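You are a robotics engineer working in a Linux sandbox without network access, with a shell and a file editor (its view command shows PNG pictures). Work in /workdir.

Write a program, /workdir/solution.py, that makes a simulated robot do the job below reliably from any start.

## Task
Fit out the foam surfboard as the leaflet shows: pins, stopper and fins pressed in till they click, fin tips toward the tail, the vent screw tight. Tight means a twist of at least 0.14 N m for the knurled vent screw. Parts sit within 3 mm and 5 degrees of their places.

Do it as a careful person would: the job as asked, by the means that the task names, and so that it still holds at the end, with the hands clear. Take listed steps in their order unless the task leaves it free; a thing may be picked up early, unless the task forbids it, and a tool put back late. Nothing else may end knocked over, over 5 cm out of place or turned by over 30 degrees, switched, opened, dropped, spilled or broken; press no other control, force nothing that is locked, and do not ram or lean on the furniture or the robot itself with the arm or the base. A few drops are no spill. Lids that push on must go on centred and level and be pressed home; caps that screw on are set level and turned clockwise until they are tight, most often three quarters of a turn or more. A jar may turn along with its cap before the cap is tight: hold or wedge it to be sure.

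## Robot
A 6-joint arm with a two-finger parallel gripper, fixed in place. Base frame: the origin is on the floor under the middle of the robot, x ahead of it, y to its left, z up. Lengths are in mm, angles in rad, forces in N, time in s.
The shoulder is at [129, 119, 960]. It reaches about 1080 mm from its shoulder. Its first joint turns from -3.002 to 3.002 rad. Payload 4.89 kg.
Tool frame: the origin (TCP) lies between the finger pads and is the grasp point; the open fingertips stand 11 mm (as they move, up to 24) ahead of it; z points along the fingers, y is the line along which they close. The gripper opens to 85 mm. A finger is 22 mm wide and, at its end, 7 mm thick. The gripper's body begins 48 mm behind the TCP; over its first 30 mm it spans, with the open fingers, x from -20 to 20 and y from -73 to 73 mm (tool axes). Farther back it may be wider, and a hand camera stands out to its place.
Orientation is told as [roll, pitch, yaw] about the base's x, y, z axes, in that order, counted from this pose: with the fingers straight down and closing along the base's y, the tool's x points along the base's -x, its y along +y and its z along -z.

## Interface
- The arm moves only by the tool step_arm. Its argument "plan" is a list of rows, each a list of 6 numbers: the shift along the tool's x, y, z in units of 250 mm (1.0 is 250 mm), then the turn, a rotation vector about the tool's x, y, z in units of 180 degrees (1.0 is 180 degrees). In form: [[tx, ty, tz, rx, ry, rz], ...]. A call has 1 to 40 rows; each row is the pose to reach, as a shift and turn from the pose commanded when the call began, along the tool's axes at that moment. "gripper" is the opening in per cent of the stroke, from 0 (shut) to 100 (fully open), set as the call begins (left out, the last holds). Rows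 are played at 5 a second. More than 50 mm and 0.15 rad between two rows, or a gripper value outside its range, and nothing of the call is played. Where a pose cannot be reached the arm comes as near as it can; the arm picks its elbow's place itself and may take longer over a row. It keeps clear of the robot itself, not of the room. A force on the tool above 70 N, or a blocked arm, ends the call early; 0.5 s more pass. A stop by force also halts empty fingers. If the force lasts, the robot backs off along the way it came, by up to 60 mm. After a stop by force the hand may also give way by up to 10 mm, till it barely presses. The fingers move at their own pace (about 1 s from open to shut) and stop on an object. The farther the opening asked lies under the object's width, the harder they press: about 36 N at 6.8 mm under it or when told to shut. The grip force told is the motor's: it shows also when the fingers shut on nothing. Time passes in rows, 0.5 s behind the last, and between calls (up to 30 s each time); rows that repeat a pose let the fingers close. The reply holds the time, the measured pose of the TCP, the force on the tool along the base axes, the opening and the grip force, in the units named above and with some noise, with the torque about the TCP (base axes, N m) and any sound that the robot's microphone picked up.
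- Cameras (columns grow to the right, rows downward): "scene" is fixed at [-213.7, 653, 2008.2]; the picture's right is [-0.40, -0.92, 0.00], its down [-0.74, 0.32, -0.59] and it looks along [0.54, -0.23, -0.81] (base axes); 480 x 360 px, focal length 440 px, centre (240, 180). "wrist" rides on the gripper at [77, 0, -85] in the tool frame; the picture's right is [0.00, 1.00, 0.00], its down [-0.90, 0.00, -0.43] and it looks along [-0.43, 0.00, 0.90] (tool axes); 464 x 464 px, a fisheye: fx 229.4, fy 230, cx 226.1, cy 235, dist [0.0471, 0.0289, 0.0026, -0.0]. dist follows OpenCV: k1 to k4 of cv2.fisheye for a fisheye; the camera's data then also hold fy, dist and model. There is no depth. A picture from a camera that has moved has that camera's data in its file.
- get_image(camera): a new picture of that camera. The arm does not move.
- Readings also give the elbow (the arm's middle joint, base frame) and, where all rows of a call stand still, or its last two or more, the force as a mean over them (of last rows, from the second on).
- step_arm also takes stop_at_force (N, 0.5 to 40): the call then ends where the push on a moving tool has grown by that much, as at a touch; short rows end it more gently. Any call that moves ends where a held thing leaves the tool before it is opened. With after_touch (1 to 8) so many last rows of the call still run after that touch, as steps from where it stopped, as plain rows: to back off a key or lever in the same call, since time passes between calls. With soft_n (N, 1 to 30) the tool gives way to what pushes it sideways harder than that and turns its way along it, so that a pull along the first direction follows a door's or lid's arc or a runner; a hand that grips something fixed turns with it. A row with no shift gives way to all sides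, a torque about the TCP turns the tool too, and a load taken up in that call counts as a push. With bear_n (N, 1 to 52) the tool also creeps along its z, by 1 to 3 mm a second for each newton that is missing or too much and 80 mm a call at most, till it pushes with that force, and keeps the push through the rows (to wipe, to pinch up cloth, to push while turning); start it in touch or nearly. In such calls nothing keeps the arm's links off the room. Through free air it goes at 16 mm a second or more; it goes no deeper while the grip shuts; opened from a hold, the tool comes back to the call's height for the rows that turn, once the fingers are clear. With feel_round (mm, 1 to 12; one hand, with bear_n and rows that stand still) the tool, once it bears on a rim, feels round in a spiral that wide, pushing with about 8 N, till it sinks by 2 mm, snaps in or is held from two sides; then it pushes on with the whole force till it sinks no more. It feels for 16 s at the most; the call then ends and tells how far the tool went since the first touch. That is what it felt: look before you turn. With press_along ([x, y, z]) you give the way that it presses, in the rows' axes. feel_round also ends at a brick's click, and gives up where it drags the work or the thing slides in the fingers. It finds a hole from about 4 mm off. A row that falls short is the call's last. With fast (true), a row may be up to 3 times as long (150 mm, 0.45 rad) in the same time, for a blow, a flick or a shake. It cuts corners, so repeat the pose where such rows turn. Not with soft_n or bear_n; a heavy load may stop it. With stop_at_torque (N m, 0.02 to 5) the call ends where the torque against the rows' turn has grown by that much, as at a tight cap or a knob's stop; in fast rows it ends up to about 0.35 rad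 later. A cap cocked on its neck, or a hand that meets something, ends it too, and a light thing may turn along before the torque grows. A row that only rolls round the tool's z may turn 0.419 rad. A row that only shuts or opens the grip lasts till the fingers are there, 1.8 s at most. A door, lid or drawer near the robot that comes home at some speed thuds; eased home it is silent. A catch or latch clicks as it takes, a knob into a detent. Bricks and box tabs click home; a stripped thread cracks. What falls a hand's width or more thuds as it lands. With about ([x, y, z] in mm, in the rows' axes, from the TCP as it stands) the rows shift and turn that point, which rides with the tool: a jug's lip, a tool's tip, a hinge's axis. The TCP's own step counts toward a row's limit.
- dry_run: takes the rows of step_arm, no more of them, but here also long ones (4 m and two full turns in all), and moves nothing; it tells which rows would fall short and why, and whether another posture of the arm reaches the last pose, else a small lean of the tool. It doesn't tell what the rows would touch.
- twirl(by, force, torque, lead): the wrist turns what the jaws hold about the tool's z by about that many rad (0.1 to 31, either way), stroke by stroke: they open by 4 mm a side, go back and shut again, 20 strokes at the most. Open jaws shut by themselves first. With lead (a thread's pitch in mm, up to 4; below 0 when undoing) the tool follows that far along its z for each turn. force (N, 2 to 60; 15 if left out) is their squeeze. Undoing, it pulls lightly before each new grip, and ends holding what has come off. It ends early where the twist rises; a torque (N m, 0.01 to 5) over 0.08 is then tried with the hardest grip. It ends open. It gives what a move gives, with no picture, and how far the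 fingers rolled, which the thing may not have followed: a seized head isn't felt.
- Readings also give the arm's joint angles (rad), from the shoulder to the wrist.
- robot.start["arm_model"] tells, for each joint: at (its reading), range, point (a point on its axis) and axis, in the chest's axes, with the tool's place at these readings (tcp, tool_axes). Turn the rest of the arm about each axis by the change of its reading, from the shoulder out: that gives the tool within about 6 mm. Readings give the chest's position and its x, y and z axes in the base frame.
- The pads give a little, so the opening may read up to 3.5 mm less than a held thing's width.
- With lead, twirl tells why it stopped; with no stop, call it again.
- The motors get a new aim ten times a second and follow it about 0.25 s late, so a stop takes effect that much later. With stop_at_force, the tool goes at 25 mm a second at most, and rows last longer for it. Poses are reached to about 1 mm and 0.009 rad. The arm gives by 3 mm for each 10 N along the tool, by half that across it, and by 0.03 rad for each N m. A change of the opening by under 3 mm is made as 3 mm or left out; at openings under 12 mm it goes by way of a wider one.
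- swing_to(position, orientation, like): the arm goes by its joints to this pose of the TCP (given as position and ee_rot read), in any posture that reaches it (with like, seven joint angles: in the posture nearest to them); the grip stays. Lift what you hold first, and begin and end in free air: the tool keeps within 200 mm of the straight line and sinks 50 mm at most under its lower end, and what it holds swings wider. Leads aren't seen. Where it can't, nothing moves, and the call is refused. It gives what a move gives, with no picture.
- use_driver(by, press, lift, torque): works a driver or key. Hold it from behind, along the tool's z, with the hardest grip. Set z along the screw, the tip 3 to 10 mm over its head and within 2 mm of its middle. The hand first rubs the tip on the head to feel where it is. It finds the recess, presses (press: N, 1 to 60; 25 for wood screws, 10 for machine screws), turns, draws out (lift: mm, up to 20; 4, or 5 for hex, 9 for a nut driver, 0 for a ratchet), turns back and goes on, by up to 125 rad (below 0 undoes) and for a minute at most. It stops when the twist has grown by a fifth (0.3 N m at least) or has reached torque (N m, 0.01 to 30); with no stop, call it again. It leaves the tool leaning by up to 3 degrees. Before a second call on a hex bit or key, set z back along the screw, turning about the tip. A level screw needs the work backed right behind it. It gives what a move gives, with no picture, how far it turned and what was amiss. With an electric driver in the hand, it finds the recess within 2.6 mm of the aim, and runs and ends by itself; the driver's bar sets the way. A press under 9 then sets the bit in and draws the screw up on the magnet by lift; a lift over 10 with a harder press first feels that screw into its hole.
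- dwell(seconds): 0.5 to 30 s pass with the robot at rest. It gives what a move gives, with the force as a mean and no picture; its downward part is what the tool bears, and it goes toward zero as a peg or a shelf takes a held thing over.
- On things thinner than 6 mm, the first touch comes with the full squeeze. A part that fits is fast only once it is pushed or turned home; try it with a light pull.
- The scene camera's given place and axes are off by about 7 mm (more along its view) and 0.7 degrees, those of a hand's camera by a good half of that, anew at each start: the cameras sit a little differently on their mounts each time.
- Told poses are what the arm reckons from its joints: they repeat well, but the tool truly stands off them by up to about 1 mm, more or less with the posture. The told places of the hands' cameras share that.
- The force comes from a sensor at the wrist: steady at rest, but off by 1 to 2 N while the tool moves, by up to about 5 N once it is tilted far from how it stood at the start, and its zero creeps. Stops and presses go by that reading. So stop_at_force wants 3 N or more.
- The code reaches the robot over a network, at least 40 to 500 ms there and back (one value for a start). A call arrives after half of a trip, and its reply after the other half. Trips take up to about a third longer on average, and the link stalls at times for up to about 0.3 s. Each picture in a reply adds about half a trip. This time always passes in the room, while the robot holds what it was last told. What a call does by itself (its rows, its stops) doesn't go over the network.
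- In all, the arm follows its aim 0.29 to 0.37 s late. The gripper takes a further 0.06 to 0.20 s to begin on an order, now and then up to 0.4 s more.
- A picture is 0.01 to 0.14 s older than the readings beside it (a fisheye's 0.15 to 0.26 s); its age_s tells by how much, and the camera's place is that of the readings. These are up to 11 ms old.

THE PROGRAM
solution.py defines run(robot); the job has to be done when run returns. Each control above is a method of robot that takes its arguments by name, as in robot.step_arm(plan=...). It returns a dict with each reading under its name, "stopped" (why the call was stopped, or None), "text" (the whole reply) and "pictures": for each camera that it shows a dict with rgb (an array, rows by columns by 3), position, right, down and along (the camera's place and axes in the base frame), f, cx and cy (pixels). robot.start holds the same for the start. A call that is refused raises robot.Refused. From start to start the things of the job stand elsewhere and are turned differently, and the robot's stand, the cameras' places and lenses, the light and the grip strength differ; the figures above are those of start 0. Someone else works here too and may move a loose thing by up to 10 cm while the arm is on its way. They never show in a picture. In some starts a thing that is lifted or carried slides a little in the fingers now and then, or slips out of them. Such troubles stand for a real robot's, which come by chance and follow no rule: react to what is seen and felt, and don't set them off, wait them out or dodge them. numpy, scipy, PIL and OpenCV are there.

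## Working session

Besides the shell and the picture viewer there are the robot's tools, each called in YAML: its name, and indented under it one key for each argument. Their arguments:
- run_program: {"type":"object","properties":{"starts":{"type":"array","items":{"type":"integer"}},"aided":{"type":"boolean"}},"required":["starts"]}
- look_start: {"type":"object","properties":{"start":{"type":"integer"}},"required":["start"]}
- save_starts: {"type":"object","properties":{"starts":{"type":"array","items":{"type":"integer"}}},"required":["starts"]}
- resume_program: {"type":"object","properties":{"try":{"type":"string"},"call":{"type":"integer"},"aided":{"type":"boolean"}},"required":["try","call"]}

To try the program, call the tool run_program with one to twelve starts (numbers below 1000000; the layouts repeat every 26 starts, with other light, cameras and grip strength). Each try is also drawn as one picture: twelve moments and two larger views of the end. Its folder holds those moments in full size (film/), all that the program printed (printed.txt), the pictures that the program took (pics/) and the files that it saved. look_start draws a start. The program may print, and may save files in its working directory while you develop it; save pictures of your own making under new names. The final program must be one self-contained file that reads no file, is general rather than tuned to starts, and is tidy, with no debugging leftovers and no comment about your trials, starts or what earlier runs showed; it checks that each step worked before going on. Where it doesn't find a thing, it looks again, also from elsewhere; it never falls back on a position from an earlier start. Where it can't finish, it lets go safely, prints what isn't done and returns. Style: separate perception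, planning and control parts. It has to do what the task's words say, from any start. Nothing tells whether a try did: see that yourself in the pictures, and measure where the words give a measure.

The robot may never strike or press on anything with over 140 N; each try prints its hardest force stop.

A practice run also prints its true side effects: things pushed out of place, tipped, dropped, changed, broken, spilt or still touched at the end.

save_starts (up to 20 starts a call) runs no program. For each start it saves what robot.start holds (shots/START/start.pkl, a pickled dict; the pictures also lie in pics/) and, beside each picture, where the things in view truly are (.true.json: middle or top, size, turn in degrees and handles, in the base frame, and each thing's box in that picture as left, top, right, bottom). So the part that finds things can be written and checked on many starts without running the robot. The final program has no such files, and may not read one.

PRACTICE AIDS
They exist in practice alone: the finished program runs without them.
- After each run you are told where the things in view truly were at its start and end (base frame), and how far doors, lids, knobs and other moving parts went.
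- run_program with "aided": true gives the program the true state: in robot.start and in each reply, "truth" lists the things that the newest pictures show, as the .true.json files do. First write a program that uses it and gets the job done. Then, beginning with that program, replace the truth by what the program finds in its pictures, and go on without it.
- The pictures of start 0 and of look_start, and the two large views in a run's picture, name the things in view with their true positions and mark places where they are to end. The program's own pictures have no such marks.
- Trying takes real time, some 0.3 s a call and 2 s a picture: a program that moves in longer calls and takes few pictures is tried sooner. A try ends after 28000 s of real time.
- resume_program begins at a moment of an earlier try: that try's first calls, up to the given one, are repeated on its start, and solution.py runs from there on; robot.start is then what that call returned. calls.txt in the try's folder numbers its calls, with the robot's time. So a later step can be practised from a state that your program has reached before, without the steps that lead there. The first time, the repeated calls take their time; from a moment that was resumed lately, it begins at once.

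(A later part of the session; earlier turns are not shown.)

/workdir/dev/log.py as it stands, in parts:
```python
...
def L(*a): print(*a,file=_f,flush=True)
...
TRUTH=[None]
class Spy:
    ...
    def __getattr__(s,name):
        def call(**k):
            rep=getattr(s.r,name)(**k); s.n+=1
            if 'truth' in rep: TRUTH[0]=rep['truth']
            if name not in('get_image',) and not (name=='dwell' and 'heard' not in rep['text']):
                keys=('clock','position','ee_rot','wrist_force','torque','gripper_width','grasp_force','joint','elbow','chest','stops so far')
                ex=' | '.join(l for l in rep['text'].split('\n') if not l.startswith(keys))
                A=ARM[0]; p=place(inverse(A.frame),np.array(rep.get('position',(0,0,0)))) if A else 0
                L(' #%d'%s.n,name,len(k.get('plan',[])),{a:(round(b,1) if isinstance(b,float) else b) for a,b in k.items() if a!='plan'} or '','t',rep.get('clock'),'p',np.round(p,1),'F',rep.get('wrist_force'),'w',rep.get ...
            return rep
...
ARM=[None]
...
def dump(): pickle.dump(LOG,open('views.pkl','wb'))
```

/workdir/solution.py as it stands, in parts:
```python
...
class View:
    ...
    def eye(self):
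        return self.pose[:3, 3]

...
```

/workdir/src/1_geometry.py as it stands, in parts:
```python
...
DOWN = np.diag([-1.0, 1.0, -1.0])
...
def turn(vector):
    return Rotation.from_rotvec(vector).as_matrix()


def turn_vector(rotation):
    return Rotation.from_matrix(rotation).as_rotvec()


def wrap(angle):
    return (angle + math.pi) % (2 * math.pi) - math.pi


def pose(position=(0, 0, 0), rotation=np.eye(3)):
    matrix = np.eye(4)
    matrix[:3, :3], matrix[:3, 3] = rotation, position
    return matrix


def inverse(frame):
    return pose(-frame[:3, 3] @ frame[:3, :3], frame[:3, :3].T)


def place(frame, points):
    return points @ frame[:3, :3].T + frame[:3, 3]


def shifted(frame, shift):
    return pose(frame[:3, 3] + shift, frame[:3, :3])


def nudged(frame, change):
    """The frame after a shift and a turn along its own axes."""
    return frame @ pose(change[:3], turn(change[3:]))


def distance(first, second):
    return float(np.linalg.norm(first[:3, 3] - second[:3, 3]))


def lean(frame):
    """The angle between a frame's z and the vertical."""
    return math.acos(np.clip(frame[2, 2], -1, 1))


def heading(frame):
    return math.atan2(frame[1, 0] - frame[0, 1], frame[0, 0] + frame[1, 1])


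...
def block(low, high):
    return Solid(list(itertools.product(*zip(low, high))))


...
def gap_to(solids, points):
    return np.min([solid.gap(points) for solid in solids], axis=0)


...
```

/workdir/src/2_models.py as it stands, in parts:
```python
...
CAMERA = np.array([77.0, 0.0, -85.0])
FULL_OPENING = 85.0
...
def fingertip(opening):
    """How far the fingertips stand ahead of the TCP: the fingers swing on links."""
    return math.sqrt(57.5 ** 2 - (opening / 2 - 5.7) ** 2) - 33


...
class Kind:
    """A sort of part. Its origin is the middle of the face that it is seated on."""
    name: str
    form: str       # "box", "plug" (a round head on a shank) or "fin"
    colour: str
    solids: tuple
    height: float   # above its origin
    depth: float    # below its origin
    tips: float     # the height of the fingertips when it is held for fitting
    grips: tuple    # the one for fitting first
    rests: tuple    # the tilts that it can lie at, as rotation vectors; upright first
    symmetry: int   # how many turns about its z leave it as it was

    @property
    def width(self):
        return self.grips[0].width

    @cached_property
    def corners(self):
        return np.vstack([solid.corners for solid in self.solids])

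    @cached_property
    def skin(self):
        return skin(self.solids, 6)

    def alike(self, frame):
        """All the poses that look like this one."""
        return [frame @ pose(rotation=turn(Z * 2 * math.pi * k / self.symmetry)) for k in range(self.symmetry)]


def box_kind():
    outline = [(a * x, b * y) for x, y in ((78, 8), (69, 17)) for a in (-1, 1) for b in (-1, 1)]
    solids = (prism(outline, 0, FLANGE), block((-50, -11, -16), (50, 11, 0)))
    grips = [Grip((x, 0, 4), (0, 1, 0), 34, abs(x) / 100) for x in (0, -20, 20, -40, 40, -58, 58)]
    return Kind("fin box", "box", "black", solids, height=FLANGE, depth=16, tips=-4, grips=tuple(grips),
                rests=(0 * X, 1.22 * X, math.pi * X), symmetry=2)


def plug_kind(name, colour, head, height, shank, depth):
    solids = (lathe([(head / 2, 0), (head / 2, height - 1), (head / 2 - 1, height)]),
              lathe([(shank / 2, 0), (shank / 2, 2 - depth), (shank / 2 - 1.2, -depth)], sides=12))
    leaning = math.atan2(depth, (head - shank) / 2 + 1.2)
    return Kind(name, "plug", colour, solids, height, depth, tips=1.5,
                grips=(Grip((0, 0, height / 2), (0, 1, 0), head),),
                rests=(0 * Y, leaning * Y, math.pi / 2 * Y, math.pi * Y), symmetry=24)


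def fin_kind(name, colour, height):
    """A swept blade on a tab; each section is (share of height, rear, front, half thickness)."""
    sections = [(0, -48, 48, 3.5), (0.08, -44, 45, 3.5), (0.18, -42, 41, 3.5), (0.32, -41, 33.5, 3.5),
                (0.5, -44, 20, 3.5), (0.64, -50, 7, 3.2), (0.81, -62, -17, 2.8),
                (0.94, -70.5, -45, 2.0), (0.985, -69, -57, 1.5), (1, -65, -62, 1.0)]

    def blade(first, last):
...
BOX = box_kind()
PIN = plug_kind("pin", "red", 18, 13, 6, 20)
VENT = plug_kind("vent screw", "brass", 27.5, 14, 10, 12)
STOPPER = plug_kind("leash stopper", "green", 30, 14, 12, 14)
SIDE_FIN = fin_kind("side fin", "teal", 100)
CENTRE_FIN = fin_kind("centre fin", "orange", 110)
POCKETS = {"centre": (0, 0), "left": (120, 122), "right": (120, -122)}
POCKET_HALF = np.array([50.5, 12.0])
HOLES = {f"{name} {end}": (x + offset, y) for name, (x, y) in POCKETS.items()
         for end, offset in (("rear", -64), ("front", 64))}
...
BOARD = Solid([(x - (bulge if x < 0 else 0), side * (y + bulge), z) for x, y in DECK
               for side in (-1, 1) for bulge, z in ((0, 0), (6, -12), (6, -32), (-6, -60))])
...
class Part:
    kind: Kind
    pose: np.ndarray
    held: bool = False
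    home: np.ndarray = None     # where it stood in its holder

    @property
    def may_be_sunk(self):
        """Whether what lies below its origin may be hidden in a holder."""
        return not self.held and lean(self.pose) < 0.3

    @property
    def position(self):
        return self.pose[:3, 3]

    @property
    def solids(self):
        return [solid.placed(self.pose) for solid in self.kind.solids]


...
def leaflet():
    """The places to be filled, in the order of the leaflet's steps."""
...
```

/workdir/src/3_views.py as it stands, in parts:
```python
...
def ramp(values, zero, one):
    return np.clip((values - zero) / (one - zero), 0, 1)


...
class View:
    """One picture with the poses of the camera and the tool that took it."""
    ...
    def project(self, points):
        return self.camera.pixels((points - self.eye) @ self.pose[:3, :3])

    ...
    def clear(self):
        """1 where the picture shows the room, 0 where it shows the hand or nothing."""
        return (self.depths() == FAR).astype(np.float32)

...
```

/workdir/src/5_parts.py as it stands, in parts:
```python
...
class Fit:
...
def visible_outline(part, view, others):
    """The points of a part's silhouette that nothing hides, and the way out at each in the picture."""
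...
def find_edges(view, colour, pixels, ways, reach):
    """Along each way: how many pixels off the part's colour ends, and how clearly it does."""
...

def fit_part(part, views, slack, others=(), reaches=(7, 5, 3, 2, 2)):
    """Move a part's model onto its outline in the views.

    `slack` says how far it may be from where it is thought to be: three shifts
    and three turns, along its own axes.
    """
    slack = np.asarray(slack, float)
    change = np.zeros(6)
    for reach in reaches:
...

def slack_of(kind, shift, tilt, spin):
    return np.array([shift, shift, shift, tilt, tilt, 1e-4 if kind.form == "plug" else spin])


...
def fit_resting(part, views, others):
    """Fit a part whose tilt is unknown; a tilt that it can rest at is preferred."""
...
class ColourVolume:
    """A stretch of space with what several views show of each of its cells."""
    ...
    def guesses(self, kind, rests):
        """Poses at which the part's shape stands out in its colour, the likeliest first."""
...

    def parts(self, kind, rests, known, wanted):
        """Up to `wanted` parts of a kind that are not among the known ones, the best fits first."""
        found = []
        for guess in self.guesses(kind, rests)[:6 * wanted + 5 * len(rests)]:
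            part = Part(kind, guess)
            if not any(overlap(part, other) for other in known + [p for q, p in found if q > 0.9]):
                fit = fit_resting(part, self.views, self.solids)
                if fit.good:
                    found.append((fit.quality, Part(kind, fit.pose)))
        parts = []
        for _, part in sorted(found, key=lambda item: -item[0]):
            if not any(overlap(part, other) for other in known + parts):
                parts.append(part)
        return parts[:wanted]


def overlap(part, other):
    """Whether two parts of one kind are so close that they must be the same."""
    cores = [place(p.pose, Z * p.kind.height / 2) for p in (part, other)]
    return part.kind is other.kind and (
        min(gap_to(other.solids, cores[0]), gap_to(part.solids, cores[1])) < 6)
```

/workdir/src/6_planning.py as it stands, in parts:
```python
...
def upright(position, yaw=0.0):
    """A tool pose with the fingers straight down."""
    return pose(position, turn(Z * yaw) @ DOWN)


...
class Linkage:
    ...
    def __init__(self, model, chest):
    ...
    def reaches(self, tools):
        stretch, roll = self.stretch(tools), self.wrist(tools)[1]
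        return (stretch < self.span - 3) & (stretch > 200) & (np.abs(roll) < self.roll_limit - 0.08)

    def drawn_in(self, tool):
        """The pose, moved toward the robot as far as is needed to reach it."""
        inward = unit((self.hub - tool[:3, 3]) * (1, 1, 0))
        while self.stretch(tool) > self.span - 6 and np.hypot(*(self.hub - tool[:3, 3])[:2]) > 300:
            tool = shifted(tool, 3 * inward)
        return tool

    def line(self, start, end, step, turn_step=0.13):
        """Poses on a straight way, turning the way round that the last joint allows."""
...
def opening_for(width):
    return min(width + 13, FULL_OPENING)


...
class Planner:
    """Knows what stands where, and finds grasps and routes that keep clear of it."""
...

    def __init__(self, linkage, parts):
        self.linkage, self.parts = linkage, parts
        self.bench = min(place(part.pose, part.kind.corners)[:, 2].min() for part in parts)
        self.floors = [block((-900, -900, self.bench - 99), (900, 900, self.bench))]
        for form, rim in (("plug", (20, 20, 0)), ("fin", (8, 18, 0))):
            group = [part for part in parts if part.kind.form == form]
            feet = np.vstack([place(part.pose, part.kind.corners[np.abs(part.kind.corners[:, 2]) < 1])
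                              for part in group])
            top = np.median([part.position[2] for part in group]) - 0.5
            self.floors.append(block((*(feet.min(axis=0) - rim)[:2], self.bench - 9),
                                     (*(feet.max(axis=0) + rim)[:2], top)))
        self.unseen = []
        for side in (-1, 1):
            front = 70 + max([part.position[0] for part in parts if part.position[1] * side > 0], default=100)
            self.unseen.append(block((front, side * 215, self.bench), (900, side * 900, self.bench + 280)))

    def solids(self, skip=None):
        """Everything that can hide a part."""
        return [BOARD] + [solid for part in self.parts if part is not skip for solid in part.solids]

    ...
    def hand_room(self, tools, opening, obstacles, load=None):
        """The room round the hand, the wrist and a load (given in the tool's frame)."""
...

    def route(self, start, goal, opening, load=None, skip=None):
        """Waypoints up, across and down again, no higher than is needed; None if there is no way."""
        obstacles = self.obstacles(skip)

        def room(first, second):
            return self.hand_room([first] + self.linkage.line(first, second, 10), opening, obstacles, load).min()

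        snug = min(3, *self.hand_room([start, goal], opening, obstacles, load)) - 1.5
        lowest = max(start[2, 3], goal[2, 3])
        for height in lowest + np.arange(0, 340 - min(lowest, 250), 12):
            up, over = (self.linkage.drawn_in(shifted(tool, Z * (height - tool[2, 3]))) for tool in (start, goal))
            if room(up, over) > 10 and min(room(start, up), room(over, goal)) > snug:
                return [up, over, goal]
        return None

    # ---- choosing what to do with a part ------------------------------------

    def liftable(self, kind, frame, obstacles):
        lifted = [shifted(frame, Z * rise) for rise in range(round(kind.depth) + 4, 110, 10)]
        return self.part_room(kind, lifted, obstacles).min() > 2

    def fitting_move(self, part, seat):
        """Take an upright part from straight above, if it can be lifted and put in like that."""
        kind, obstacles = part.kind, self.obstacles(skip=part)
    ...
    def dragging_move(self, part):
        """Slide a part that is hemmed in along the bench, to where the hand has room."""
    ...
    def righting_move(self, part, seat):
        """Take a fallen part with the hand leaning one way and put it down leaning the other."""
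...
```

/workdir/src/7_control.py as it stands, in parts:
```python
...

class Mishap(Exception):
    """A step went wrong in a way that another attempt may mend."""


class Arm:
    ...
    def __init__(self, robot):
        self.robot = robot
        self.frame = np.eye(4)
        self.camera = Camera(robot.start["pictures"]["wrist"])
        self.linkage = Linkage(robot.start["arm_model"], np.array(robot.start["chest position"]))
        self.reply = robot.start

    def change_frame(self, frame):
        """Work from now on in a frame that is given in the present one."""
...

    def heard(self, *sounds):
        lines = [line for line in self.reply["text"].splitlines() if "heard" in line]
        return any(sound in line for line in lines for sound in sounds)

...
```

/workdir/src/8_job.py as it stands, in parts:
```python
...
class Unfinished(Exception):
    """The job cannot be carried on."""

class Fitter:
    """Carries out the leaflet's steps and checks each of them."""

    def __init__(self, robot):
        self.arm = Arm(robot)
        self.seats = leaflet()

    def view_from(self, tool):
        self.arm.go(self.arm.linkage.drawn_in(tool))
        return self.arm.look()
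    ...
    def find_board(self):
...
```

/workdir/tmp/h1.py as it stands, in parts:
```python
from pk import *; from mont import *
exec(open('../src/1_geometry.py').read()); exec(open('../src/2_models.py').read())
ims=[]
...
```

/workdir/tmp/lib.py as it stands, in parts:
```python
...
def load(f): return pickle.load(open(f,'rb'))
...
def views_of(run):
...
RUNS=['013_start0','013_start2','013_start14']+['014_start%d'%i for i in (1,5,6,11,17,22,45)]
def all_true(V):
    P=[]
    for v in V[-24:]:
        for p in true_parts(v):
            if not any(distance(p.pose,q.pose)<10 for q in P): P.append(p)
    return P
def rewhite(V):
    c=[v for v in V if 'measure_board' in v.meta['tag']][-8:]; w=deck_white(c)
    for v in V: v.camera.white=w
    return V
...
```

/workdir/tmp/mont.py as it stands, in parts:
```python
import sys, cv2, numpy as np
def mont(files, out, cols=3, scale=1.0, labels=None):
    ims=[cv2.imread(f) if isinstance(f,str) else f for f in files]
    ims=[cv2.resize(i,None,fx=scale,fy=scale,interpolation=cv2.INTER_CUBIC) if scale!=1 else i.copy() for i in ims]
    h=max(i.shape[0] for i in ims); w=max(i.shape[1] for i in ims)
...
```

```bash
cd /workdir; python3 - <<'EOF'
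import re
p='src/5_parts.py'; s=open(p).read()
old=s[s.index('def fit_part('):s.index('def slack_of(')]
new='''def fit_part(part, views, slack, others=(), reaches=(7, 5, 3, 2, 2), axes=None):
    """Move a part's model onto its outline in the views.

    `slack` says how far it may be from where it is thought to be: three shifts
    and three turns, along its own axes or those given.
    """
    axes = part.pose if axes is None else axes
    slack, change = np.asarray(slack, float), np.zeros(6)

    def moved(change):
        return nudged(axes, change) @ inverse(axes) @ part.pose

    for reach in reaches:
        current = replace(part, pose=moved(change))
        probes = [moved(change + step) @ inverse(current.pose) for step in np.eye(6) * 1e-3]
        rows = []
        for view in views:
            points, ways = visible_outline(current, view, others)
            if len(points):
                pixels = view.project(points)
                slopes = [((view.project(place(probe, points)) - pixels) * ways).sum(axis=1) * 1e3
                          for probe in probes]
                rows.append(np.column_stack([*slopes, *find_edges(view, part.kind.colour, pixels, ways, reach)]))
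        if not rows:
            return Fit(part.pose, 0.0, FAR)
        rows = np.vstack(rows)
        slopes, offsets, clarity = rows[:, :6], rows[:, 6], rows[:, 7]
        step = np.zeros(6)
        for scale in (reach, reach / 2, reach / 3, reach / 3):
            weights = clarity / (1 + ((offsets - slopes @ step) / scale) ** 2)
            step = np.linalg.solve(slopes.T * weights @ slopes + np.diag(slack ** -2.0),
                                   slopes.T @ (weights * offsets) - change / slack ** 2)
        change += step
    support = clarity * ramp(np.abs(offsets - slopes @ step), 1.6, 0.8)
    firmness = support @ np.minimum(slopes[:, :2] ** 2, 4) + slack[:2] ** -2.0
    return Fit(moved(change), float(support.sum() / max(len(support), 16)), float(firmness.min() ** -0.5))


'''
s=s.replace(old,new)
old=s[s.index('    def parts(self, kind'):s.index('def overlap(')]
new='''    def fits(self, kind, rests, known, wanted):
        """Good fits of parts of a kind that are not among the known ones."""
        fits = []
        for guess in self.guesses(kind, rests)[:6 * wanted + 5 * len(rests)]:
            part = Part(kind, guess)
            certain = [Part(kind, fit.pose) for fit in fits if fit.quality > 0.9]
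            if not any(overlap(part, other) for other in known + certain):
                fits.append(fit_resting(part, self.views, self.solids))
        return [fit for fit in fits if fit.good]


def find_parts(volumes, kind, rests, known, wanted):
    """Up to `wanted` new parts of a kind, the best fits first."""
    fits = [fit for volume in volumes for fit in volume.fits(kind, rests, known, wanted)]
    parts = []
    for fit in sorted(fits, key=lambda fit: -fit.quality):
        part = Part(kind, fit.pose)
        if not any(overlap(part, other) for other in known + parts):
            parts.append(part)
    return parts[:wanted]


'''
s=s.replace(old,new)
open(p,'w').write(s)
EOF
cat > tmp/p1.py <<'EOF'
from lib import *
for r in RUNS:
    V=rewhite(views_of(r)); P=all_true(V); V=V[-24:]; out=[]; t=time.time()
    vols=[ColourVolume(views,np.array(lo),hi,4,[BOARD]) for views,lo,hi in ((V[:4],(-130,150,-100),(210,470,40)),(V[4:8],(-130,-470,-100),(210,-150,40)))]
    for k,n in ((BOX,3),(SIDE_FIN,2),(CENTRE_FIN,1),(PIN,6),(VENT,1),(STOPPER,1)):
        fits=[f for vol in vols for f in vol.fits(k,k.rests[:1],[],n)]
        T=[p for p in P if p.kind is k]
        good=[max([f.quality for f in fits if distance(f.pose,q.pose)<4],default=0) for q in T]
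        bad=[(round(f.quality,2),f.pose[:3,3].round()) for f in fits if not any(overlap(Part(k,f.pose),q) for q in T)]
        out.append('%s %.2f%s'%(k.colour,min(good),bad or ''))
    print(r,'%.0fs'%(time.time()-t),' | '.join(out))
EOF
cd tmp; python3 p1.py
```

```text
013_start0 7s black 0.99 | teal 0.77[(0.62, array([ 143., -184.,  -50.])), (0.61, array([  96., -171.,  -65.])), (0.75, array([ 155., -184.,  -60.])), (0.56, array([  40., -148.,  -58.])), (0.55, array([ 128., -183.,  -40.])), (0.58, array([ 108., -171.,  -70.])), (0.77, array([ 193., -196.,  -43.]))] | orange 0.89 | red 1.00 | brass 0.86 | green 1.00
013_start2 8s black 0.97 | teal 0.84[(0.56, array([  58., -153.,  -57.])), (0.7, array([ 130., -171.,  -61.])), (0.84, array([ 172., -179.,  -66.]))] | orange 0.85 | red 1.00 | brass 0.96 | green 1.00
013_start14 6s black 0.96 | teal 0.80[(0.55, array([ 176., -182.,  -49.])), (0.56, array([ 190., -194.,  -43.])), (0.55, array([ 103., -165.,  -55.])), (0.57, array([ 122., -178.,  -55.])), (0.58, array([  34., -142.,  -68.]))] | orange 0.92 | red 0.99 | brass 0.96 | green 1.00
014_start1 7s black 0.99 | teal 0.81[(0.77, array([ 148., -170.,  -65.])), (0.64, array([ 174., -188.,  -67.])), (0.58, array([ 158., -186.,  -40.]))] | orange 0.82 | red 1.00 | brass 0.92 | green 1.00
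014_start5 7s black 1.00 | teal 0.80[(0.6, array([ 161., -192.,  -33.]))] | orange 0.88 | red 1.00 | brass 0.82 | green 1.00
014_start6 7s black 0.91 | teal 0.79[(0.59, array([ 148., -170.,  -67.]))] | orange 0.80 | red 1.00 | brass 0.86 | green 1.00
014_start11 7s black 0.98 | teal 0.85[(0.6, array([ 162., -186.,  -46.])), (0.79, array([ 197., -195.,  -43.])), (0.73, array([ 172., -193.,  -46.]))] | orange 0.64 | red 1.00 | brass 0.83 | green 1.00
014_start17 7s black 0.97 | teal 0.82 | orange 0.88 | red 1.00 | brass 0.87 | green 1.00
014_start22 7s black 0.96 | teal 0.83 | orange 0.86 | red 1.00 | brass 0.91 | green 1.00
014_start45 7s black 0.96 | teal 0.80[(0.57, array([  47., -147.,  -59.])), (0.66, array([ 131., -180.,  -59.])), (0.68, array([ 120., -163.,  -65.])), (0.63, array([ 154., -170.,  -67.]))] | orange 0.82 | red 1.00 | brass 0.78 | green 1.00
```

```bash
cd /workdir; python3 - <<'EOF'
p='src/5_parts.py'; s=open(p).read()
s=s.replace('''        return [fit for fit in fits if fit.good]
''','''        return [fit for fit in fits
                if fit.good and gap_to(self.solids, Part(kind, fit.pose).exposed).min() > -4]
''')
open(p,'w').write(s)
p='src/2_models.py'; s=open(p).read()
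s=s.replace('''    @property
    def position(self):
        return self.pose[:3, 3]
''','''    @property
    def position(self):
        return self.pose[:3, 3]

    @property
    def middle(self):
        return place(self.pose, Z * self.kind.height / 2)

    @property
    def exposed(self):
        """Points of its skin that cannot lie in a holder."""
        points = self.kind.skin
        return place(self.pose, points[points[:, 2] >= 0] if self.may_be_sunk else points)
''')
s=s.replace('''    pose: np.ndarray
    part: Part = None
''','''    pose: np.ndarray
    part: Part = None   # set once the part is fast

    def holds(self, part):
        """Whether a part stands in this seat's opening, however deep."""
        x, y, z = part.position - self.pose[:3, 3]
        aligned = any(abs(wrap(heading(frame))) < 0.15 for frame in part.kind.alike(part.pose))
        return (part.kind is self.kind and aligned and lean(part.pose) < 0.25
                and math.hypot(x, y) < 3.5 and -3 < z < self.kind.depth + 1)
''')
s=s.replace('POCKET_HALF = np.array([50.5, 12.0])\n','')
open(p,'w').write(s)
p='src/5_parts.py'; s=open(p).read()
s=s.replace('''    cores = [place(p.pose, Z * p.kind.height / 2) for p in (part, other)]
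    return part.kind is other.kind and (
        min(gap_to(other.solids, cores[0]), gap_to(part.solids, cores[1])) < 6)
''','''    return part.kind is other.kind and (
        min(gap_to(other.solids, part.middle), gap_to(part.solids, other.middle)) < 6)
''')
open(p,'w').write(s)

p='src/6_planning.py'; s=open(p).read()
old=s[s.index('    def __init__(self, linkage, parts):'):s.index('    def solids(self, skip=None):')]
new='''    def __init__(self, linkage):
        self.linkage, self.parts = linkage, []
        self.bench, self.floors, self.unseen = None, [], []

    def learn_bench(self):
        """Infer the bench, the tray and the rack from the parts that stand on them."""
        self.bench = min(place(part.pose, part.kind.corners)[:, 2].min() for part in self.parts)
        self.floors = [block((-900, -900, self.bench - 99), (900, 900, self.bench))]
        for form, rim in (("plug", (20, 20, 0)), ("fin", (8, 18, 0))):
            group = [part for part in self.parts if part.kind.form == form]
            feet = np.vstack([place(part.pose, part.kind.corners[np.abs(part.kind.corners[:, 2]) < 1])
                              for part in group])
            top = np.median([part.position[2] for part in group]) - 0.5
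            self.floors.append(block((*(feet.min(axis=0) - rim)[:2], self.bench - 9),
                                     (*(feet.max(axis=0) + rim)[:2], top)))
            for part in group:
                part.home = part.pose
        for side in (-1, 1):
            front = 70 + max([part.position[0] for part in self.parts if part.position[1] * side > 0], default=100)
            self.unseen.append(block((front, side * 215, self.bench), (900, side * 900, self.bench + 280)))

'''
s=s.replace(old,new)
old=s[s.index('    def route(self, start'):s.index('    # ---- choosing what to do')]
new='''    def route(self, start, goal, opening, load=None, skip=None):
        """Waypoints up, across and down again, no higher than is needed; None if there is no way."""
        obstacles = self.obstacles(skip)

        def room(first, second):
            return self.hand_room([first] + self.linkage.line(first, second, 10), opening, obstacles, load).min()

        snug = min(3, *self.hand_room([start, goal], opening, obstacles, load)) - 1.5
        lowest = max(start[2, 3], goal[2, 3])
        for height in lowest + np.arange(0, 340 - min(lowest, 250), 12):
            up, over = (self.linkage.drawn_in(shifted(tool, Z * (height - tool[2, 3]))) for tool in (start, goal))
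            if room(up, over) > 10 and min(room(start, up), room(over, goal)) > snug:
                return [up, over, goal]
        return None

    def vantage(self, eye, opening):
        """An upright pose of the tool with the camera at `eye`, or as little above it as there is room for."""
        tool = upright(eye - DOWN @ CAMERA)
        raised = np.array([self.linkage.drawn_in(shifted(tool, Z * rise)) for rise in range(0, 300, 15)])
        usable = self.linkage.reaches(raised) & (self.hand_room(raised, opening, self.obstacles()) > 12)
        return raised[usable.argmax()] if usable.any() else raised[-1]

'''
s=s.replace(old,new)
open(p,'w').write(s)

p='src/7_control.py'; s=open(p).read()
old=s[s.index('    def heard(self'):]
new='''    @property
    def torque(self):
        return np.array(self.reply["torque"]) @ self.frame[:3, :3]

    def note(self, reply):
        """Take in a call's reply. Gives why the call stopped, or None."""
        self.reply = reply
        self.sounds += " ".join(line for line in reply["text"].splitlines() if "heard" in line)
        stopped = reply["stopped"]
        if stopped and "left the tool" in stopped:
            raise Mishap("the part slipped out of the fingers")
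        return stopped

    def play(self, steps, opening=None, **options):
        """One call through poses that are given in the tool's frame."""
        plan = [[*(step[:3, 3] / 250).tolist(), *(turn_vector(step[:3, :3]) / math.pi).tolist()]
                for step in steps]
        if opening is not None:
            options["gripper"] = float(np.clip(100 * opening / FULL_OPENING, 0, 100))
        return self.note(self.robot.step_arm(plan=plan, **options))

    def follow(self, tools, opening=None, **options):
        for first in range(0, len(tools), 24):
            stopped = self.play([inverse(self.tool) @ tool for tool in tools[first:first + 24]], opening, **options)
            if stopped:
                return stopped
        return None

    def go(self, tool, step=40.0, opening=None):
        """Move through free air."""
        stopped = self.follow(self.linkage.line(self.tool, tool, step), opening)
        if stopped or distance(self.tool, tool) > 15:
            raise Mishap(f"the arm was stopped on its way ({stopped})")

    def settle(self, tool):
        """Come down to a pose in shrinking steps, each aimed anew, to beat the joints' friction."""
        for rise in (3, 1, 0):
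            self.go(shifted(tool, Z * rise))

    def creep(self, tool, limit):
        """Move slowly till the push grows by `limit`. Gives whether it did."""
        return self.follow(self.linkage.line(self.tool, tool, 4, 0.04), stop_at_force=limit) is not None

    def bear(self, force, rows, **options):
        """Push straight down with a given force."""
        self.play([np.eye(4)] * rows, bear_n=force, press_along=(-self.tool[2, :3]).tolist(), **options)

    def ease(self, force):
        """Take back the give of the arm after a push, so that it bears no more."""
        self.play([pose(self.tool[2, :3] * GIVE * force)])

    def grip(self, opening):
        self.play([np.eye(4)], opening)

    def twirl(self, **options):
        return self.note(self.robot.twirl(**options))

    def look(self):
        """A picture, taken once the arm has come to rest."""
        self.note(self.robot.dwell(seconds=0.5))
        picture = self.robot.get_image(camera="wrist")["pictures"]["wrist"]
        return View(self.camera, picture, self.frame, self.tool, self.opening)


'''
s=s.replace(old,new)
s=s.replace('''        self.reply = robot.start
''','''        self.reply = robot.start
        self.sounds = ""
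''')
s=s.replace('''class Mishap(Exception):''','''GIVE = 0.3  # how far the arm yields to a push along the tool, in mm per N


class Mishap(Exception):''')
open(p,'w').write(s)

p='src/8_job.py'; s=open(p).read()
s=s.replace('''class Fitter:
''','''class Lost(Mishap):
    """A part is not where it was thought to be."""


class Fitter:
''')
s=s.replace('''        self.seats = leaflet()
''','''        self.planner = Planner(self.arm.linkage)
        self.seats = leaflet()
        self.load = None    # the part in the fingers, with its pose in the tool's frame
''')
s=s.rstrip()+'''

    # ---- finding the parts --------------------------------------------------

    def travel(self, goal, opening=None, skip=None):
        """Bring the hand, with what it holds, to a pose by a route that keeps clear."""
        arm = self.arm
        route = self.planner.route(arm.tool, goal, max(opening or 0, arm.opening), self.load, skip)
        if route is None:
            raise Mishap("there is no clear route")
        for waypoint, wanted in zip(route, (None, opening, None)):
            if wanted is not None or distance(arm.tool, waypoint) > 1.5 or waypoint is goal:
                arm.go(waypoint, 40 if self.load is None else 25, wanted)

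    def peek(self, eye):
        self.travel(self.planner.vantage(eye, self.arm.opening))
        return self.arm.look()

    def scan(self, x, y):
        """Four views of the stretch of bench or deck round a spot."""
        views = [self.peek(np.array([x + dx, y + dy, 285.0])) for dx, dy in ((0, -80), (0, 80), (-130, 80), (-130, -80))]
        return ColourVolume(views, np.array([x - 190, y - 170, -100]), (x + 150, y + 170, 60), 4, self.planner.solids())

    def missing(self, kind):
        return sum(seat.kind is kind for seat in self.seats) - sum(part.kind is kind for part in self.planner.parts)

    def collect(self, volumes, fallen):
        """Add the parts that show in the scanned volumes. Gives whether all are now known."""
        parts = self.planner.parts
        kinds = dict.fromkeys(seat.kind for seat in self.seats)
        for kind in kinds:
            if self.missing(kind):
                parts += find_parts(volumes, kind, kind.rests if fallen else kind.rests[:1], parts, self.missing(kind))
        return not any(self.missing(kind) for kind in kinds)

    def search(self, near):
        """Look for the missing parts, first round a spot and then farther off."""
        spots = [(60, 310), (60, -310), (60, 0), (330, 0), (60, 540), (60, -540), (330, 330)]
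        for spot in [near] + sorted(spots, key=lambda spot: math.dist(spot, near)):
            if self.collect([self.scan(*spot)], fallen=True):
                return
        raise Unfinished("a part was not found")

    def survey(self):
        if not self.collect([self.scan(60, -310), self.scan(60, 310)], fallen=False):
            self.search((40, 290))
        self.planner.learn_bench()

    def examine(self, part):
        """Measure a part's pose in two close views from its sides."""
        aside = 95 if part.kind.form == "fin" else 70
        eyes = [part.middle + (-45, side * aside, 165) for side in (-1, 1)]
        views = [self.peek(eye) for eye in sorted(eyes, key=lambda eye: math.dist(eye, self.arm.tool[:3, 3]))]
        fit = fit_resting(part, views, self.planner.solids(skip=part))
        if not fit.good:
            raise Lost(f"the {part.kind.name} is not where it was")
        part.pose = fit.pose
        return views

    # ---- handling a part ----------------------------------------------------

    def take(self, part, move, views):
        """Close the fingers on a part, after a last look at it."""
        arm, kind = self.arm, part.kind
        opening, others = opening_for(move.width), self.planner.solids(skip=part)
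        grasp = move.start @ move.hold
        rise = 12 + np.clip(part.exposed[:, 2].max() - grasp[2, 3] + fingertip(opening), 0, 70)
        self.travel(arm.linkage.drawn_in(shifted(grasp, Z * rise)), opening)
        last = arm.look()
        part.pose = move.start
        if fit_part(part, [last], slack_of(kind, 1, 1e-3, 0.01), others, (3, 2)).quality < 0.4:
            raise Lost(f"the {kind.name} was moved")
        part.pose = fit_part(part, views + [last], slack_of(kind, 2, 1e-3, 0.02), others, (3, 2, 2)).pose
        grasp = part.pose @ move.hold
        arm.go(shifted(grasp, Z * min(rise, 22)), 15)
        if arm.creep(shifted(grasp, Z * 4), 6) or arm.creep(grasp, 6):
            raise Lost(f"the fingers met something beside the {kind.name}")
        offset = inverse(arm.tool) @ grasp
        arm.grip(0)
        if not -4.5 < arm.opening - move.width < 2:
            raise Lost(f"the fingers did not close on the {kind.name}")
        in_pads = pose(offset[:3, 3] * (1, 0, 1), turn(turn_vector(offset[:3, :3]) * Y))
        self.load = Part(kind, in_pads @ inverse(move.hold), held=True)

    @property
    def held_pose(self):
        return self.arm.tool @ self.load.pose

    def tool_for(self, frame):
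        """The tool's pose that puts the held part at a given pose."""
        return frame @ inverse(self.load.pose)

    def check_hold(self):
        """Look at the held part, and take account of any slide in the fingers."""
        view = self.arm.look()
        held = Part(self.load.kind, self.held_pose, held=True)
        pads = view.tool @ pose(Z * (fingertip(view.opening) - 12))
        firm = fit_part(held, [view], (0.3, 0.5, 0.5, 0.003, 0.005, 0.003), axes=pads)
        loose = fit_part(held, [view], (0.3, 0.5, 4.0, 0.003, 0.05, 0.003), axes=pads)
        self.held_fits = (view, held, firm, loose)
        fit = loose if loose.quality > firm.quality + 0.05 else firm
        if fit.quality > 0.4:
            self.load.pose = inverse(view.tool) @ fit.pose

    def carry(self, part, goal):
        """Lift the held part out of its place and bring it over its goal."""
        arm, depth = self.arm, part.kind.depth
        if arm.creep(shifted(arm.tool, Z * (depth + 6)), 15):
            raise Mishap(f"the {part.kind.name} is caught")
        self.travel(self.tool_for(shifted(goal, Z * (depth + 14))), skip=part)
        self.check_hold()

    def enter(self, goal):
        """Lower the held part into its opening, feeling for it if need be."""
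        arm, kind = self.arm, self.load.kind
        for offset in [(0, 0, 0), (1.2, 0, 0), (-1.2, 0, 0), (0, 1.2, 0), (0, -1.2, 0), (2.5, 0, 0), (-2.5, 0, 0)]:
            aim = self.tool_for(shifted(goal, offset))
            arm.settle(shifted(aim, Z * (kind.depth + 3)))
            arm.creep(shifted(aim, Z * (kind.depth - 9)), 4)
            if kind is VENT or self.height_over(goal) < kind.depth - 5:
                return
            arm.bear(8, 6, **({"feel_round": 5} if kind.form == "plug" else {}))
            arm.ease(8)
            if self.height_over(goal) < kind.depth - 5:
                return
        raise Mishap(f"the {kind.name} does not go in")

    def height_over(self, goal):
        return self.held_pose[2, 3] - goal[2, 3]

    def lower(self, goal):
        """Let a box down into its pocket till the fingertips nearly meet the deck."""
        arm = self.arm
        arm.creep(shifted(arm.tool, Z * (1 + fingertip(arm.opening) - arm.tool[2, 3])), 6)

    def press(self):
        """Push the held part down till it clicks."""
        arm = self.arm
        for force in (24, 32):
            arm.bear(force, 13)
            arm.ease(force)
            if "snap" in arm.sounds or "click" in arm.sounds:
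                return
        raise Mishap(f"the {self.load.kind.name} did not click")

    def screw(self):
        arm = self.arm
        arm.bear(4, 5)
        self.load = None
        for _ in range(6):
            stopped = arm.twirl(by=12, force=15, torque=0.2, lead=1.75)
            print(arm.reply["text"][-400:])
            if "twist" in arm.reply["text"]:
                return

    def let_go(self, part):
        """Open the fingers and draw them straight up off the part."""
        arm = self.arm
        if self.load is not None:
            part.pose, self.load = self.held_pose, None
        arm.grip(opening_for(arm.opening) if arm.opening < 60 else FULL_OPENING)
        rise = 15 + np.clip(part.exposed[:, 2].max() - arm.tool[2, 3] + fingertip(arm.opening), 0, 80)
        arm.go(arm.linkage.drawn_in(shifted(arm.tool, Z * rise)), 15)

    # ---- the leaflet's steps ------------------------------------------------

    def choose(self, seat):
        """The part to use next: one that has strayed comes first, one that is hemmed in last."""
        fitted = [other.part for other in self.seats]
        spare = [part for part in self.planner.parts if part.kind is seat.kind and part not in fitted]
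        spare.sort(key=lambda part: (not seat.holds(part), lean(part.pose) < 0.3 and part.position[2] < -20,
                                     distance(part.pose, seat.pose)))
        return next((part for part in spare if lean(part.pose) > 0.3 or self.planner.fitting_move(part, seat)), spare[0])

    def advance(self, seat, part):
        """Bring a part one move nearer to being fast in its seat."""
        planner = self.planner
        views = self.examine(part)
        move = planner.fitting_move(part, seat)
        if move is None and lean(part.pose) > 0.3:
            move = planner.righting_move(part, seat)
        move = move or planner.dragging_move(part)
        if move is None:
            raise Unfinished(f"the {part.kind.name} lies where the fingers cannot take it")
        standing = seat.holds(part) and part.kind.form != "box"
        self.take(part, move, views)
        if move.manner == "drag":
            self.arm.go(self.tool_for(shifted(move.start, Z * 2)), 2)
            self.arm.go(self.tool_for(shifted(move.goal, Z * 2)), 10)
            self.arm.creep(self.tool_for(shifted(move.goal, -Z)), 4)
            return self.let_go(part)
        self.arm.sounds = ""
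        if not standing:
            self.carry(part, move.goal)
            self.enter(move.goal)
        if move.manner != "fit":
            return self.let_go(part)
        if part.kind is BOX:
            self.lower(move.goal)
        elif part.kind is VENT:
            self.screw()
        else:
            self.press()
        self.load, part.pose = None, move.goal
        self.let_go(part)
        self.examine(part)
        if distance(part.pose, seat.pose) > 2.5 or lean(part.pose) > 0.06:
            raise Mishap(f"the {part.kind.name} does not sit right")
        part.pose, seat.part = move.goal, part

    def fill(self, seat):
        for _ in range(10):
            part = self.choose(seat)
            try:
                self.advance(seat, part)
            except Mishap as mishap:
                print(f"{seat.name}: {mishap}")
                self.recover(part, mishap)
            if seat.part is not None:
                return
        raise Unfinished(f"the {seat.name} could not be fitted")

    def recover(self, part, mishap):
        arm = self.arm
        near = arm.tool[:2, 3] if self.load is not None else part.position[:2]
        self.let_go(part)
        self.planner.parts.remove(part)
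        self.search(near)

    def work(self):
        self.find_board()
        self.survey()
        for seat in self.seats:
            self.fill(seat)
        self.travel(self.planner.vantage(np.array([0, 0, 320.0]), self.arm.opening))


def run(robot):
    fitter = Fitter(robot)
    try:
        fitter.work()
    except (Unfinished, Mishap, robot.Refused) as trouble:
        print(f"Stopped: {trouble}")
    left = [seat.name for seat in fitter.seats if seat.part is None]
    print("Not done: " + ", ".join(left) if left else "The board is fitted out.")
'''
open(p,'w').write(s)
EOF
cat > dev/t1.py <<'EOF'

KIND={'fin box':(BOX,-4),'push pin':(PIN,-3.5),'knurled vent screw':(VENT,1),'leash stopper':(STOPPER,0),'side fin':(SIDE_FIN,42.5),'centre fin':(CENTRE_FIN,47.5)}
def true_of(part):
    out=[]
    for x in TRUTH[0] or []:
        if x['name'] in KIND and KIND[x['name']][0] is part.kind:
            k,dz=KIND[x['name']]; T=inverse(ARM[0].frame)@pose(x['centre'],turn(Z*math.radians(x['yaw']+90)))@pose((10.5 if k.form=='fin' else 0,0,-dz))
            out.append((distance(T,part.pose),(T[:3,3]-part.position).round(1).tolist(),x['tilt']))
    return min(out)[1:] if out else None
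def delta(a,b):
    d=inverse(a)@b; return '%s %s'%(d[:3,3].round(1).tolist(),np.degrees(turn_vector(d[:3,:3])).round(1).tolist())
def wrapm(name,after=None,before=None):
    f=getattr(Fitter,name)
    def g(self,*a,**k):
        L('>',name,before(self,*a) if before else ''); t=time.process_time()
        try: r=f(self,*a,**k)
        except Exception as e: L('!!',name,repr(e)); raise
        if after: L('=',name,after(self,*a))
        return r
    setattr(Fitter,name,g)
def ps(p): return '%s %s h%.1f lean%.1f true-est %s'%(p.kind.name,p.position.round(1).tolist(),math.degrees(heading(p.pose)),math.degrees(lean(p.pose)),true_of(p))
wrapm('fill',before=lambda s,seat:seat.name)
wrapm('examine',after=lambda s,p:ps(p))
wrapm('take',after=lambda s,p,m,v:ps(p),before=lambda s,p,m,v:'%s tilt %s'%(m.manner,np.degrees(turn_vector((m.start@m.hold)[:3,:3]@DOWN)).round().tolist()))
def _h(s):
    v,h,f,l=s.held_fits; return 'firm q%.2f %s | loose q%.2f %s | true-prior %s'%(f.quality,delta(h.pose,f.pose),l.quality,delta(h.pose,l.pose),true_of(h))
wrapm('check_hold',after=_h)
wrapm('enter',after=lambda s,g:'height %.1f'%s.height_over(g))
wrapm('search',after=lambda s,n:ps(s.planner.parts[-1]),before=lambda s,n:np.round(n))
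_run=run
def run(robot):
    try: _run(Spy(robot))
    finally: dump()
EOF
sed -i "s/'F',rep.get('wrist_force'),'w'/'F',rep.get('wrist_force'),'T',rep.get('torque'),'w'/" dev/log.py
./mk.sh dev/log.py dev/t1.py
```

```text
1612 solution.py
```

run_program:
  starts: [0]
  aided: true

```text
start 0: the program ran to its end; ended at 919 s after 732 calls; force stops 0; side effects: none; picture: runs/015_start0/film.png
truly, at the start (base frame, mm): fin box middle [391.0, 549.0, 752.0], turned -36.0 degrees; fin box middle [336.0, 595.0, 752.0], turned -50.0 degrees; fin box middle [276.0, 650.0, 752.0], turned -42.0 degrees; push pin middle [732.0, 174.0, 765.0], turned -45.0 degrees; push pin middle [775.0, 132.0, 765.0], turned -45.0 degrees; push pin middle [768.0, 210.0, 765.0], turned -45.0 degrees; push pin middle [810.0, 167.0, 765.0], turned -45.0 degrees; push pin middle [803.0, 245.0, 765.0], turned -45.0 degrees; push pin middle [846.0, 203.0, 765.0], turned -45.0 degrees; knurled vent screw middle [842.0, 284.0, 769.0], turned -45.0 degrees; leash stopper middle [884.0, 241.0, 768.0], turned -45.0 degrees; centre fin middle [403.0, 757.0, 810.0], turned -45.0 degrees; side fin middle [446.0, 715.0, 805.0], turned -45.0 degrees; side fin middle [488.0, 673.0, 805.0], turned -45.0 degrees
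truly, at the end (base frame, mm): fin box middle [580.0, 397.0, 826.0], turned -45.0 degrees; fin box middle [579.0, 568.0, 826.0], turned -45.0 degrees; fin box middle [751.0, 395.0, 826.0], turned -45.0 degrees; push pin middle [535.0, 352.0, 835.0], turned -45.0 degrees; push pin middle [775.0, 132.0, 765.0], turned -45.0 degrees; push pin middle [534.0, 523.0, 835.0], turned -45.0 degrees; push pin middle [810.0, 167.0, 765.0], turned -45.0 degrees; push pin middle [626.0, 442.0, 835.0], turned -45.0 degrees; push pin middle [624.0, 613.0, 835.0], turned -46.0 degrees; knurled vent screw middle [842.0, 284.0, 769.0], turned -45.0 degrees; leash stopper middle [884.0, 241.0, 768.0], turned -45.0 degrees; centre fin middle [403.0, 757.0, 810.0], turned -45.0 degrees; side fin middle [446.0, 715.0, 805.0], turned -45.0 degrees; side fin middle [488.0, 673.0, 805.0], turned -45.0 degrees
left front pin: the pin does not sit right
left front pin: the pin did not click
left front pin: the pin did not click
left front pin: the pin did not click
left front pin: the pin did not click
left front pin: the pin did not click
left front pin: the pin did not click
left front pin: the pin did not click
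left front pin: the pin did not click
left front pin: the pin did not click
Stopped: the left front pin could not be fitted
Not done: left front pin, right rear pin, right front pin, vent screw, leash stopper, right fin, left fin, centre fin
```

```bash
cd /workdir; grep -n -v "^ #\|^look" runs/015_start0/log.txt | cut -c1-230 | head -120 | grep -v "> examine\|> check_hold\|> enter"
```

```text
51:> fill centre fin box
59:= examine fin box [-26.3, 240.8, -74.7] h-170.6 lean0.0 true-est ([0.5, 1.1, -0.1], 0)
60:> take fit tilt [0.0, -0.0, 9.0]
68:= take fin box [-26.4, 240.7, -74.6] h9.4 lean0.0 true-est ([0.6, -0.2, -0.1], 0)
75:= check_hold firm q0.83 [0.1, -0.4, -0.8] [0.0, 0.1, 0.1] | loose q0.80 [0.1, -0.4, -1.3] [0.0, 0.2, 0.0] | true-prior ([0.8, 0.2, -0.2], 1)
81:= enter height 7.0
93:= examine fin box [0.0, 0.1, -1.2] h-0.0 lean0.0 true-est ([0.5, 0.6, 0.5], 0)
94:> fill left fin box
102:= examine fin box [-33.2, 312.7, -74.8] h175.3 lean0.0 true-est ([0.9, 0.6, -0.0], 0)
103:> take fit tilt [0.0, -0.0, -5.0]
111:= take fin box [-33.2, 312.9, -74.8] h-4.7 lean0.0 true-est ([0.9, 0.4, -0.0], 0)
118:= check_hold firm q0.85 [0.0, -0.2, -0.8] [0.0, -0.1, -0.0] | loose q0.83 [0.0, -0.2, -1.1] [0.0, -0.1, -0.0] | true-prior ([0.1, 0.2, 0.1], 0)
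124:= enter height 6.7
136:= examine fin box [120.4, 122.1, -1.2] h0.0 lean0.0 true-est ([0.2, 0.4, 0.5], 0)
137:> fill right fin box
145:= examine fin box [-36.6, 394.2, -74.8] h-177.3 lean0.0 true-est ([0.8, 0.5, 0.0], 0)
146:> take fit tilt [0.0, -0.0, 3.0]
154:= take fin box [-36.7, 394.1, -74.8] h2.6 lean0.0 true-est ([0.9, -0.9, 0.1], 0)
161:= check_hold firm q0.73 [0.0, -0.3, -0.3] [0.0, 0.0, 0.0] | loose q0.72 [0.0, -0.3, -0.5] [0.0, -0.0, -0.0] | true-prior ([0.8, 0.4, -0.2], 0)
167:= enter height 6.8
180:= examine fin box [119.9, -122.2, -1.5] h-0.2 lean0.0 true-est ([0.2, 0.7, 0.7], 0)
181:> fill centre rear pin
189:= examine pin [-49.5, -264.9, -62.6] h-0.0 lean0.0 true-est ([-0.1, 0.5, 0.4], 0)
190:> take fit tilt [-0.0, -0.0, -0.0]
198:= take pin [-49.4, -265.0, -62.8] h-0.0 lean0.0 true-est ([0.6, -0.1, 0.5], 0)
205:= check_hold firm q0.93 [0.3, -0.3, 0.2] [-0.0, -0.1, -0.0] | loose q0.96 [0.5, -0.3, -0.0] [-0.0, -1.7, 0.0] | true-prior ([0.7, 0.1, 0.7], 1)
211:= enter height 12.3
224:= examine pin [-63.9, 0.2, 8.2] h-0.0 lean0.0 true-est ([0.7, 0.5, -0.4], 0)
225:> fill centre front pin
233:= examine pin [50.3, -264.7, -62.3] h-0.0 lean0.0 true-est ([0.6, 0.3, 0.0], 0)
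234:> take fit tilt [-0.0, -0.0, -0.0]
242:= take pin [50.3, -264.9, -62.5] h-0.0 lean0.0 true-est ([1.3, -0.1, 0.2], 0)
249:= check_hold firm q0.91 [0.1, -0.6, -0.2] [-0.0, -0.1, -0.0] | loose q0.94 [0.5, -0.6, -0.7] [-0.0, -1.7, -0.0] | true-prior ([1.0, 0.4, -0.6], 0)
255:= enter height 12.8
268:= examine pin [64.2, 0.4, 9.0] h-0.0 lean0.0 true-est ([0.6, -0.3, -1.3], 0)
269:> fill left rear pin
277:= examine pin [0.4, -264.8, -62.4] h-0.0 lean0.0 true-est ([0.9, 0.4, 0.1], 0)
278:> take fit tilt [0.0, -0.0, -0.0]
286:= take pin [0.4, -264.9, -62.8] h-0.0 lean0.0 true-est ([0.2, -0.2, 0.5], 0)
293:= check_hold firm q0.91 [-0.2, -0.4, -0.5] [0.0, 0.0, -0.0] | loose q0.90 [0.2, -0.4, -1.0] [0.0, -0.5, -0.0] | true-prior ([0.4, -0.3, 0.0], 0)
299:= enter height 12.6
312:= examine pin [55.7, 121.9, 8.4] h-0.0 lean0.0 true-est ([1.2, 0.5, -0.7], 0)
313:> fill left front pin
321:= examine pin [50.3, -324.9, -62.4] h0.0 lean0.0 true-est ([1.3, 0.5, 0.2], 0)
322:> take fit tilt [0.0, -0.0, 0.0]
330:= take pin [50.3, -325.0, -62.6] h0.0 lean0.0 true-est ([0.6, 1.3, 0.4], 0)
337:= check_hold firm q0.87 [-0.1, -0.3, -0.2] [0.0, 0.0, -0.0] | loose q0.88 [-0.2, -0.2, -0.2] [0.0, 1.1, -0.0] | true-prior ([0.3, -0.4, -0.2], 1)
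343:= enter height 12.8
356:= examine pin [183.6, 121.5, 11.5] h-0.0 lean0.0 true-est ([0.6, 1.0, -3.8], 0)
359:> search [184. 122.]
374:= search pin [184.2, 121.6, 8.8] h0.0 lean0.0 true-est ([0.1, 0.9, -1.1], 0)
383:= examine pin [183.9, 121.7, 11.3] h0.0 lean0.0 true-est ([0.3, 0.8, -3.6], 0)
384:> take fit tilt [0.0, 0.0, 0.0]
392:= take pin [183.9, 122.0, 8.7] h0.0 lean0.0 true-est ([0.3, 0.5, -1.0], 0)
399:> search [184. 123.]
414:= search pin [183.7, 121.8, 9.4] h-0.0 lean0.0 true-est ([0.5, 0.7, -1.6], 0)
423:= examine pin [183.8, 121.7, 10.8] h0.0 lean0.0 true-est ([0.5, 0.8, -3.1], 0)
424:> take fit tilt [0.0, 0.0, 0.0]
432:= take pin [183.7, 122.1, 8.8] h0.0 lean0.0 true-est ([0.6, 0.4, -1.1], 0)
439:> search [184. 123.]
454:= search pin [183.9, 121.8, 9.5] h-0.0 lean0.0 true-est ([0.4, 0.7, -1.8], 0)
463:= examine pin [183.8, 121.6, 10.7] h-0.0 lean0.0 true-est ([0.4, 0.9, -2.9], 0)
464:> take fit tilt [0.0, 0.0, -0.0]
472:= take pin [183.9, 122.0, 9.0] h-0.0 lean0.0 true-est ([0.4, 0.5, -1.2], 0)
479:> search [184. 122.]
494:= search pin [183.8, 121.7, 9.5] h-0.0 lean0.0 true-est ([0.4, 0.8, -1.8], 0)
503:= examine pin [183.8, 121.6, 11.1] h-0.0 lean0.0 true-est ([0.4, 0.9, -3.4], 0)
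504:> take fit tilt [0.0, 0.0, -0.0]
512:= take pin [183.8, 122.2, 8.7] h-0.0 lean0.0 true-est ([0.4, 0.3, -1.0], 0)
519:> search [184. 123.]
534:= search pin [184.1, 121.8, 9.4] h-0.0 lean0.0 true-est ([0.1, 0.7, -1.7], 0)
543:= examine pin [183.7, 121.6, 11.0] h-0.0 lean0.0 true-est ([0.5, 0.9, -3.2], 0)
544:> take fit tilt [0.0, 0.0, -0.0]
553:= take pin [183.7, 122.0, 8.9] h0.0 lean0.0 true-est ([0.6, 0.5, -1.2], 0)
560:> search [184. 123.]
575:= search pin [184.0, 121.8, 9.2] h-0.0 lean0.0 true-est ([0.2, 0.7, -1.5], 0)
584:= examine pin [183.9, 121.5, 10.9] h-0.0 lean0.0 true-est ([0.4, 1.0, -3.1], 0)
585:> take fit tilt [0.0, 0.0, -0.0]
593:= take pin [184.0, 122.2, 8.5] h-0.0 lean0.0 true-est ([0.3, 0.3, -0.8], 0)
600:> search [184. 123.]
615:= search pin [183.9, 121.8, 9.3] h-0.0 lean0.0 true-est ([0.3, 0.7, -1.6], 0)
624:= examine pin [183.9, 121.6, 10.5] h0.0 lean0.0 true-est ([0.3, 0.9, -2.7], 0)
625:> take fit tilt [0.0, 0.0, 0.0]
633:= take pin [184.0, 122.1, 8.5] h0.0 lean0.0 true-est ([0.3, 0.4, -0.7], 0)
640:> search [185. 122.]
```

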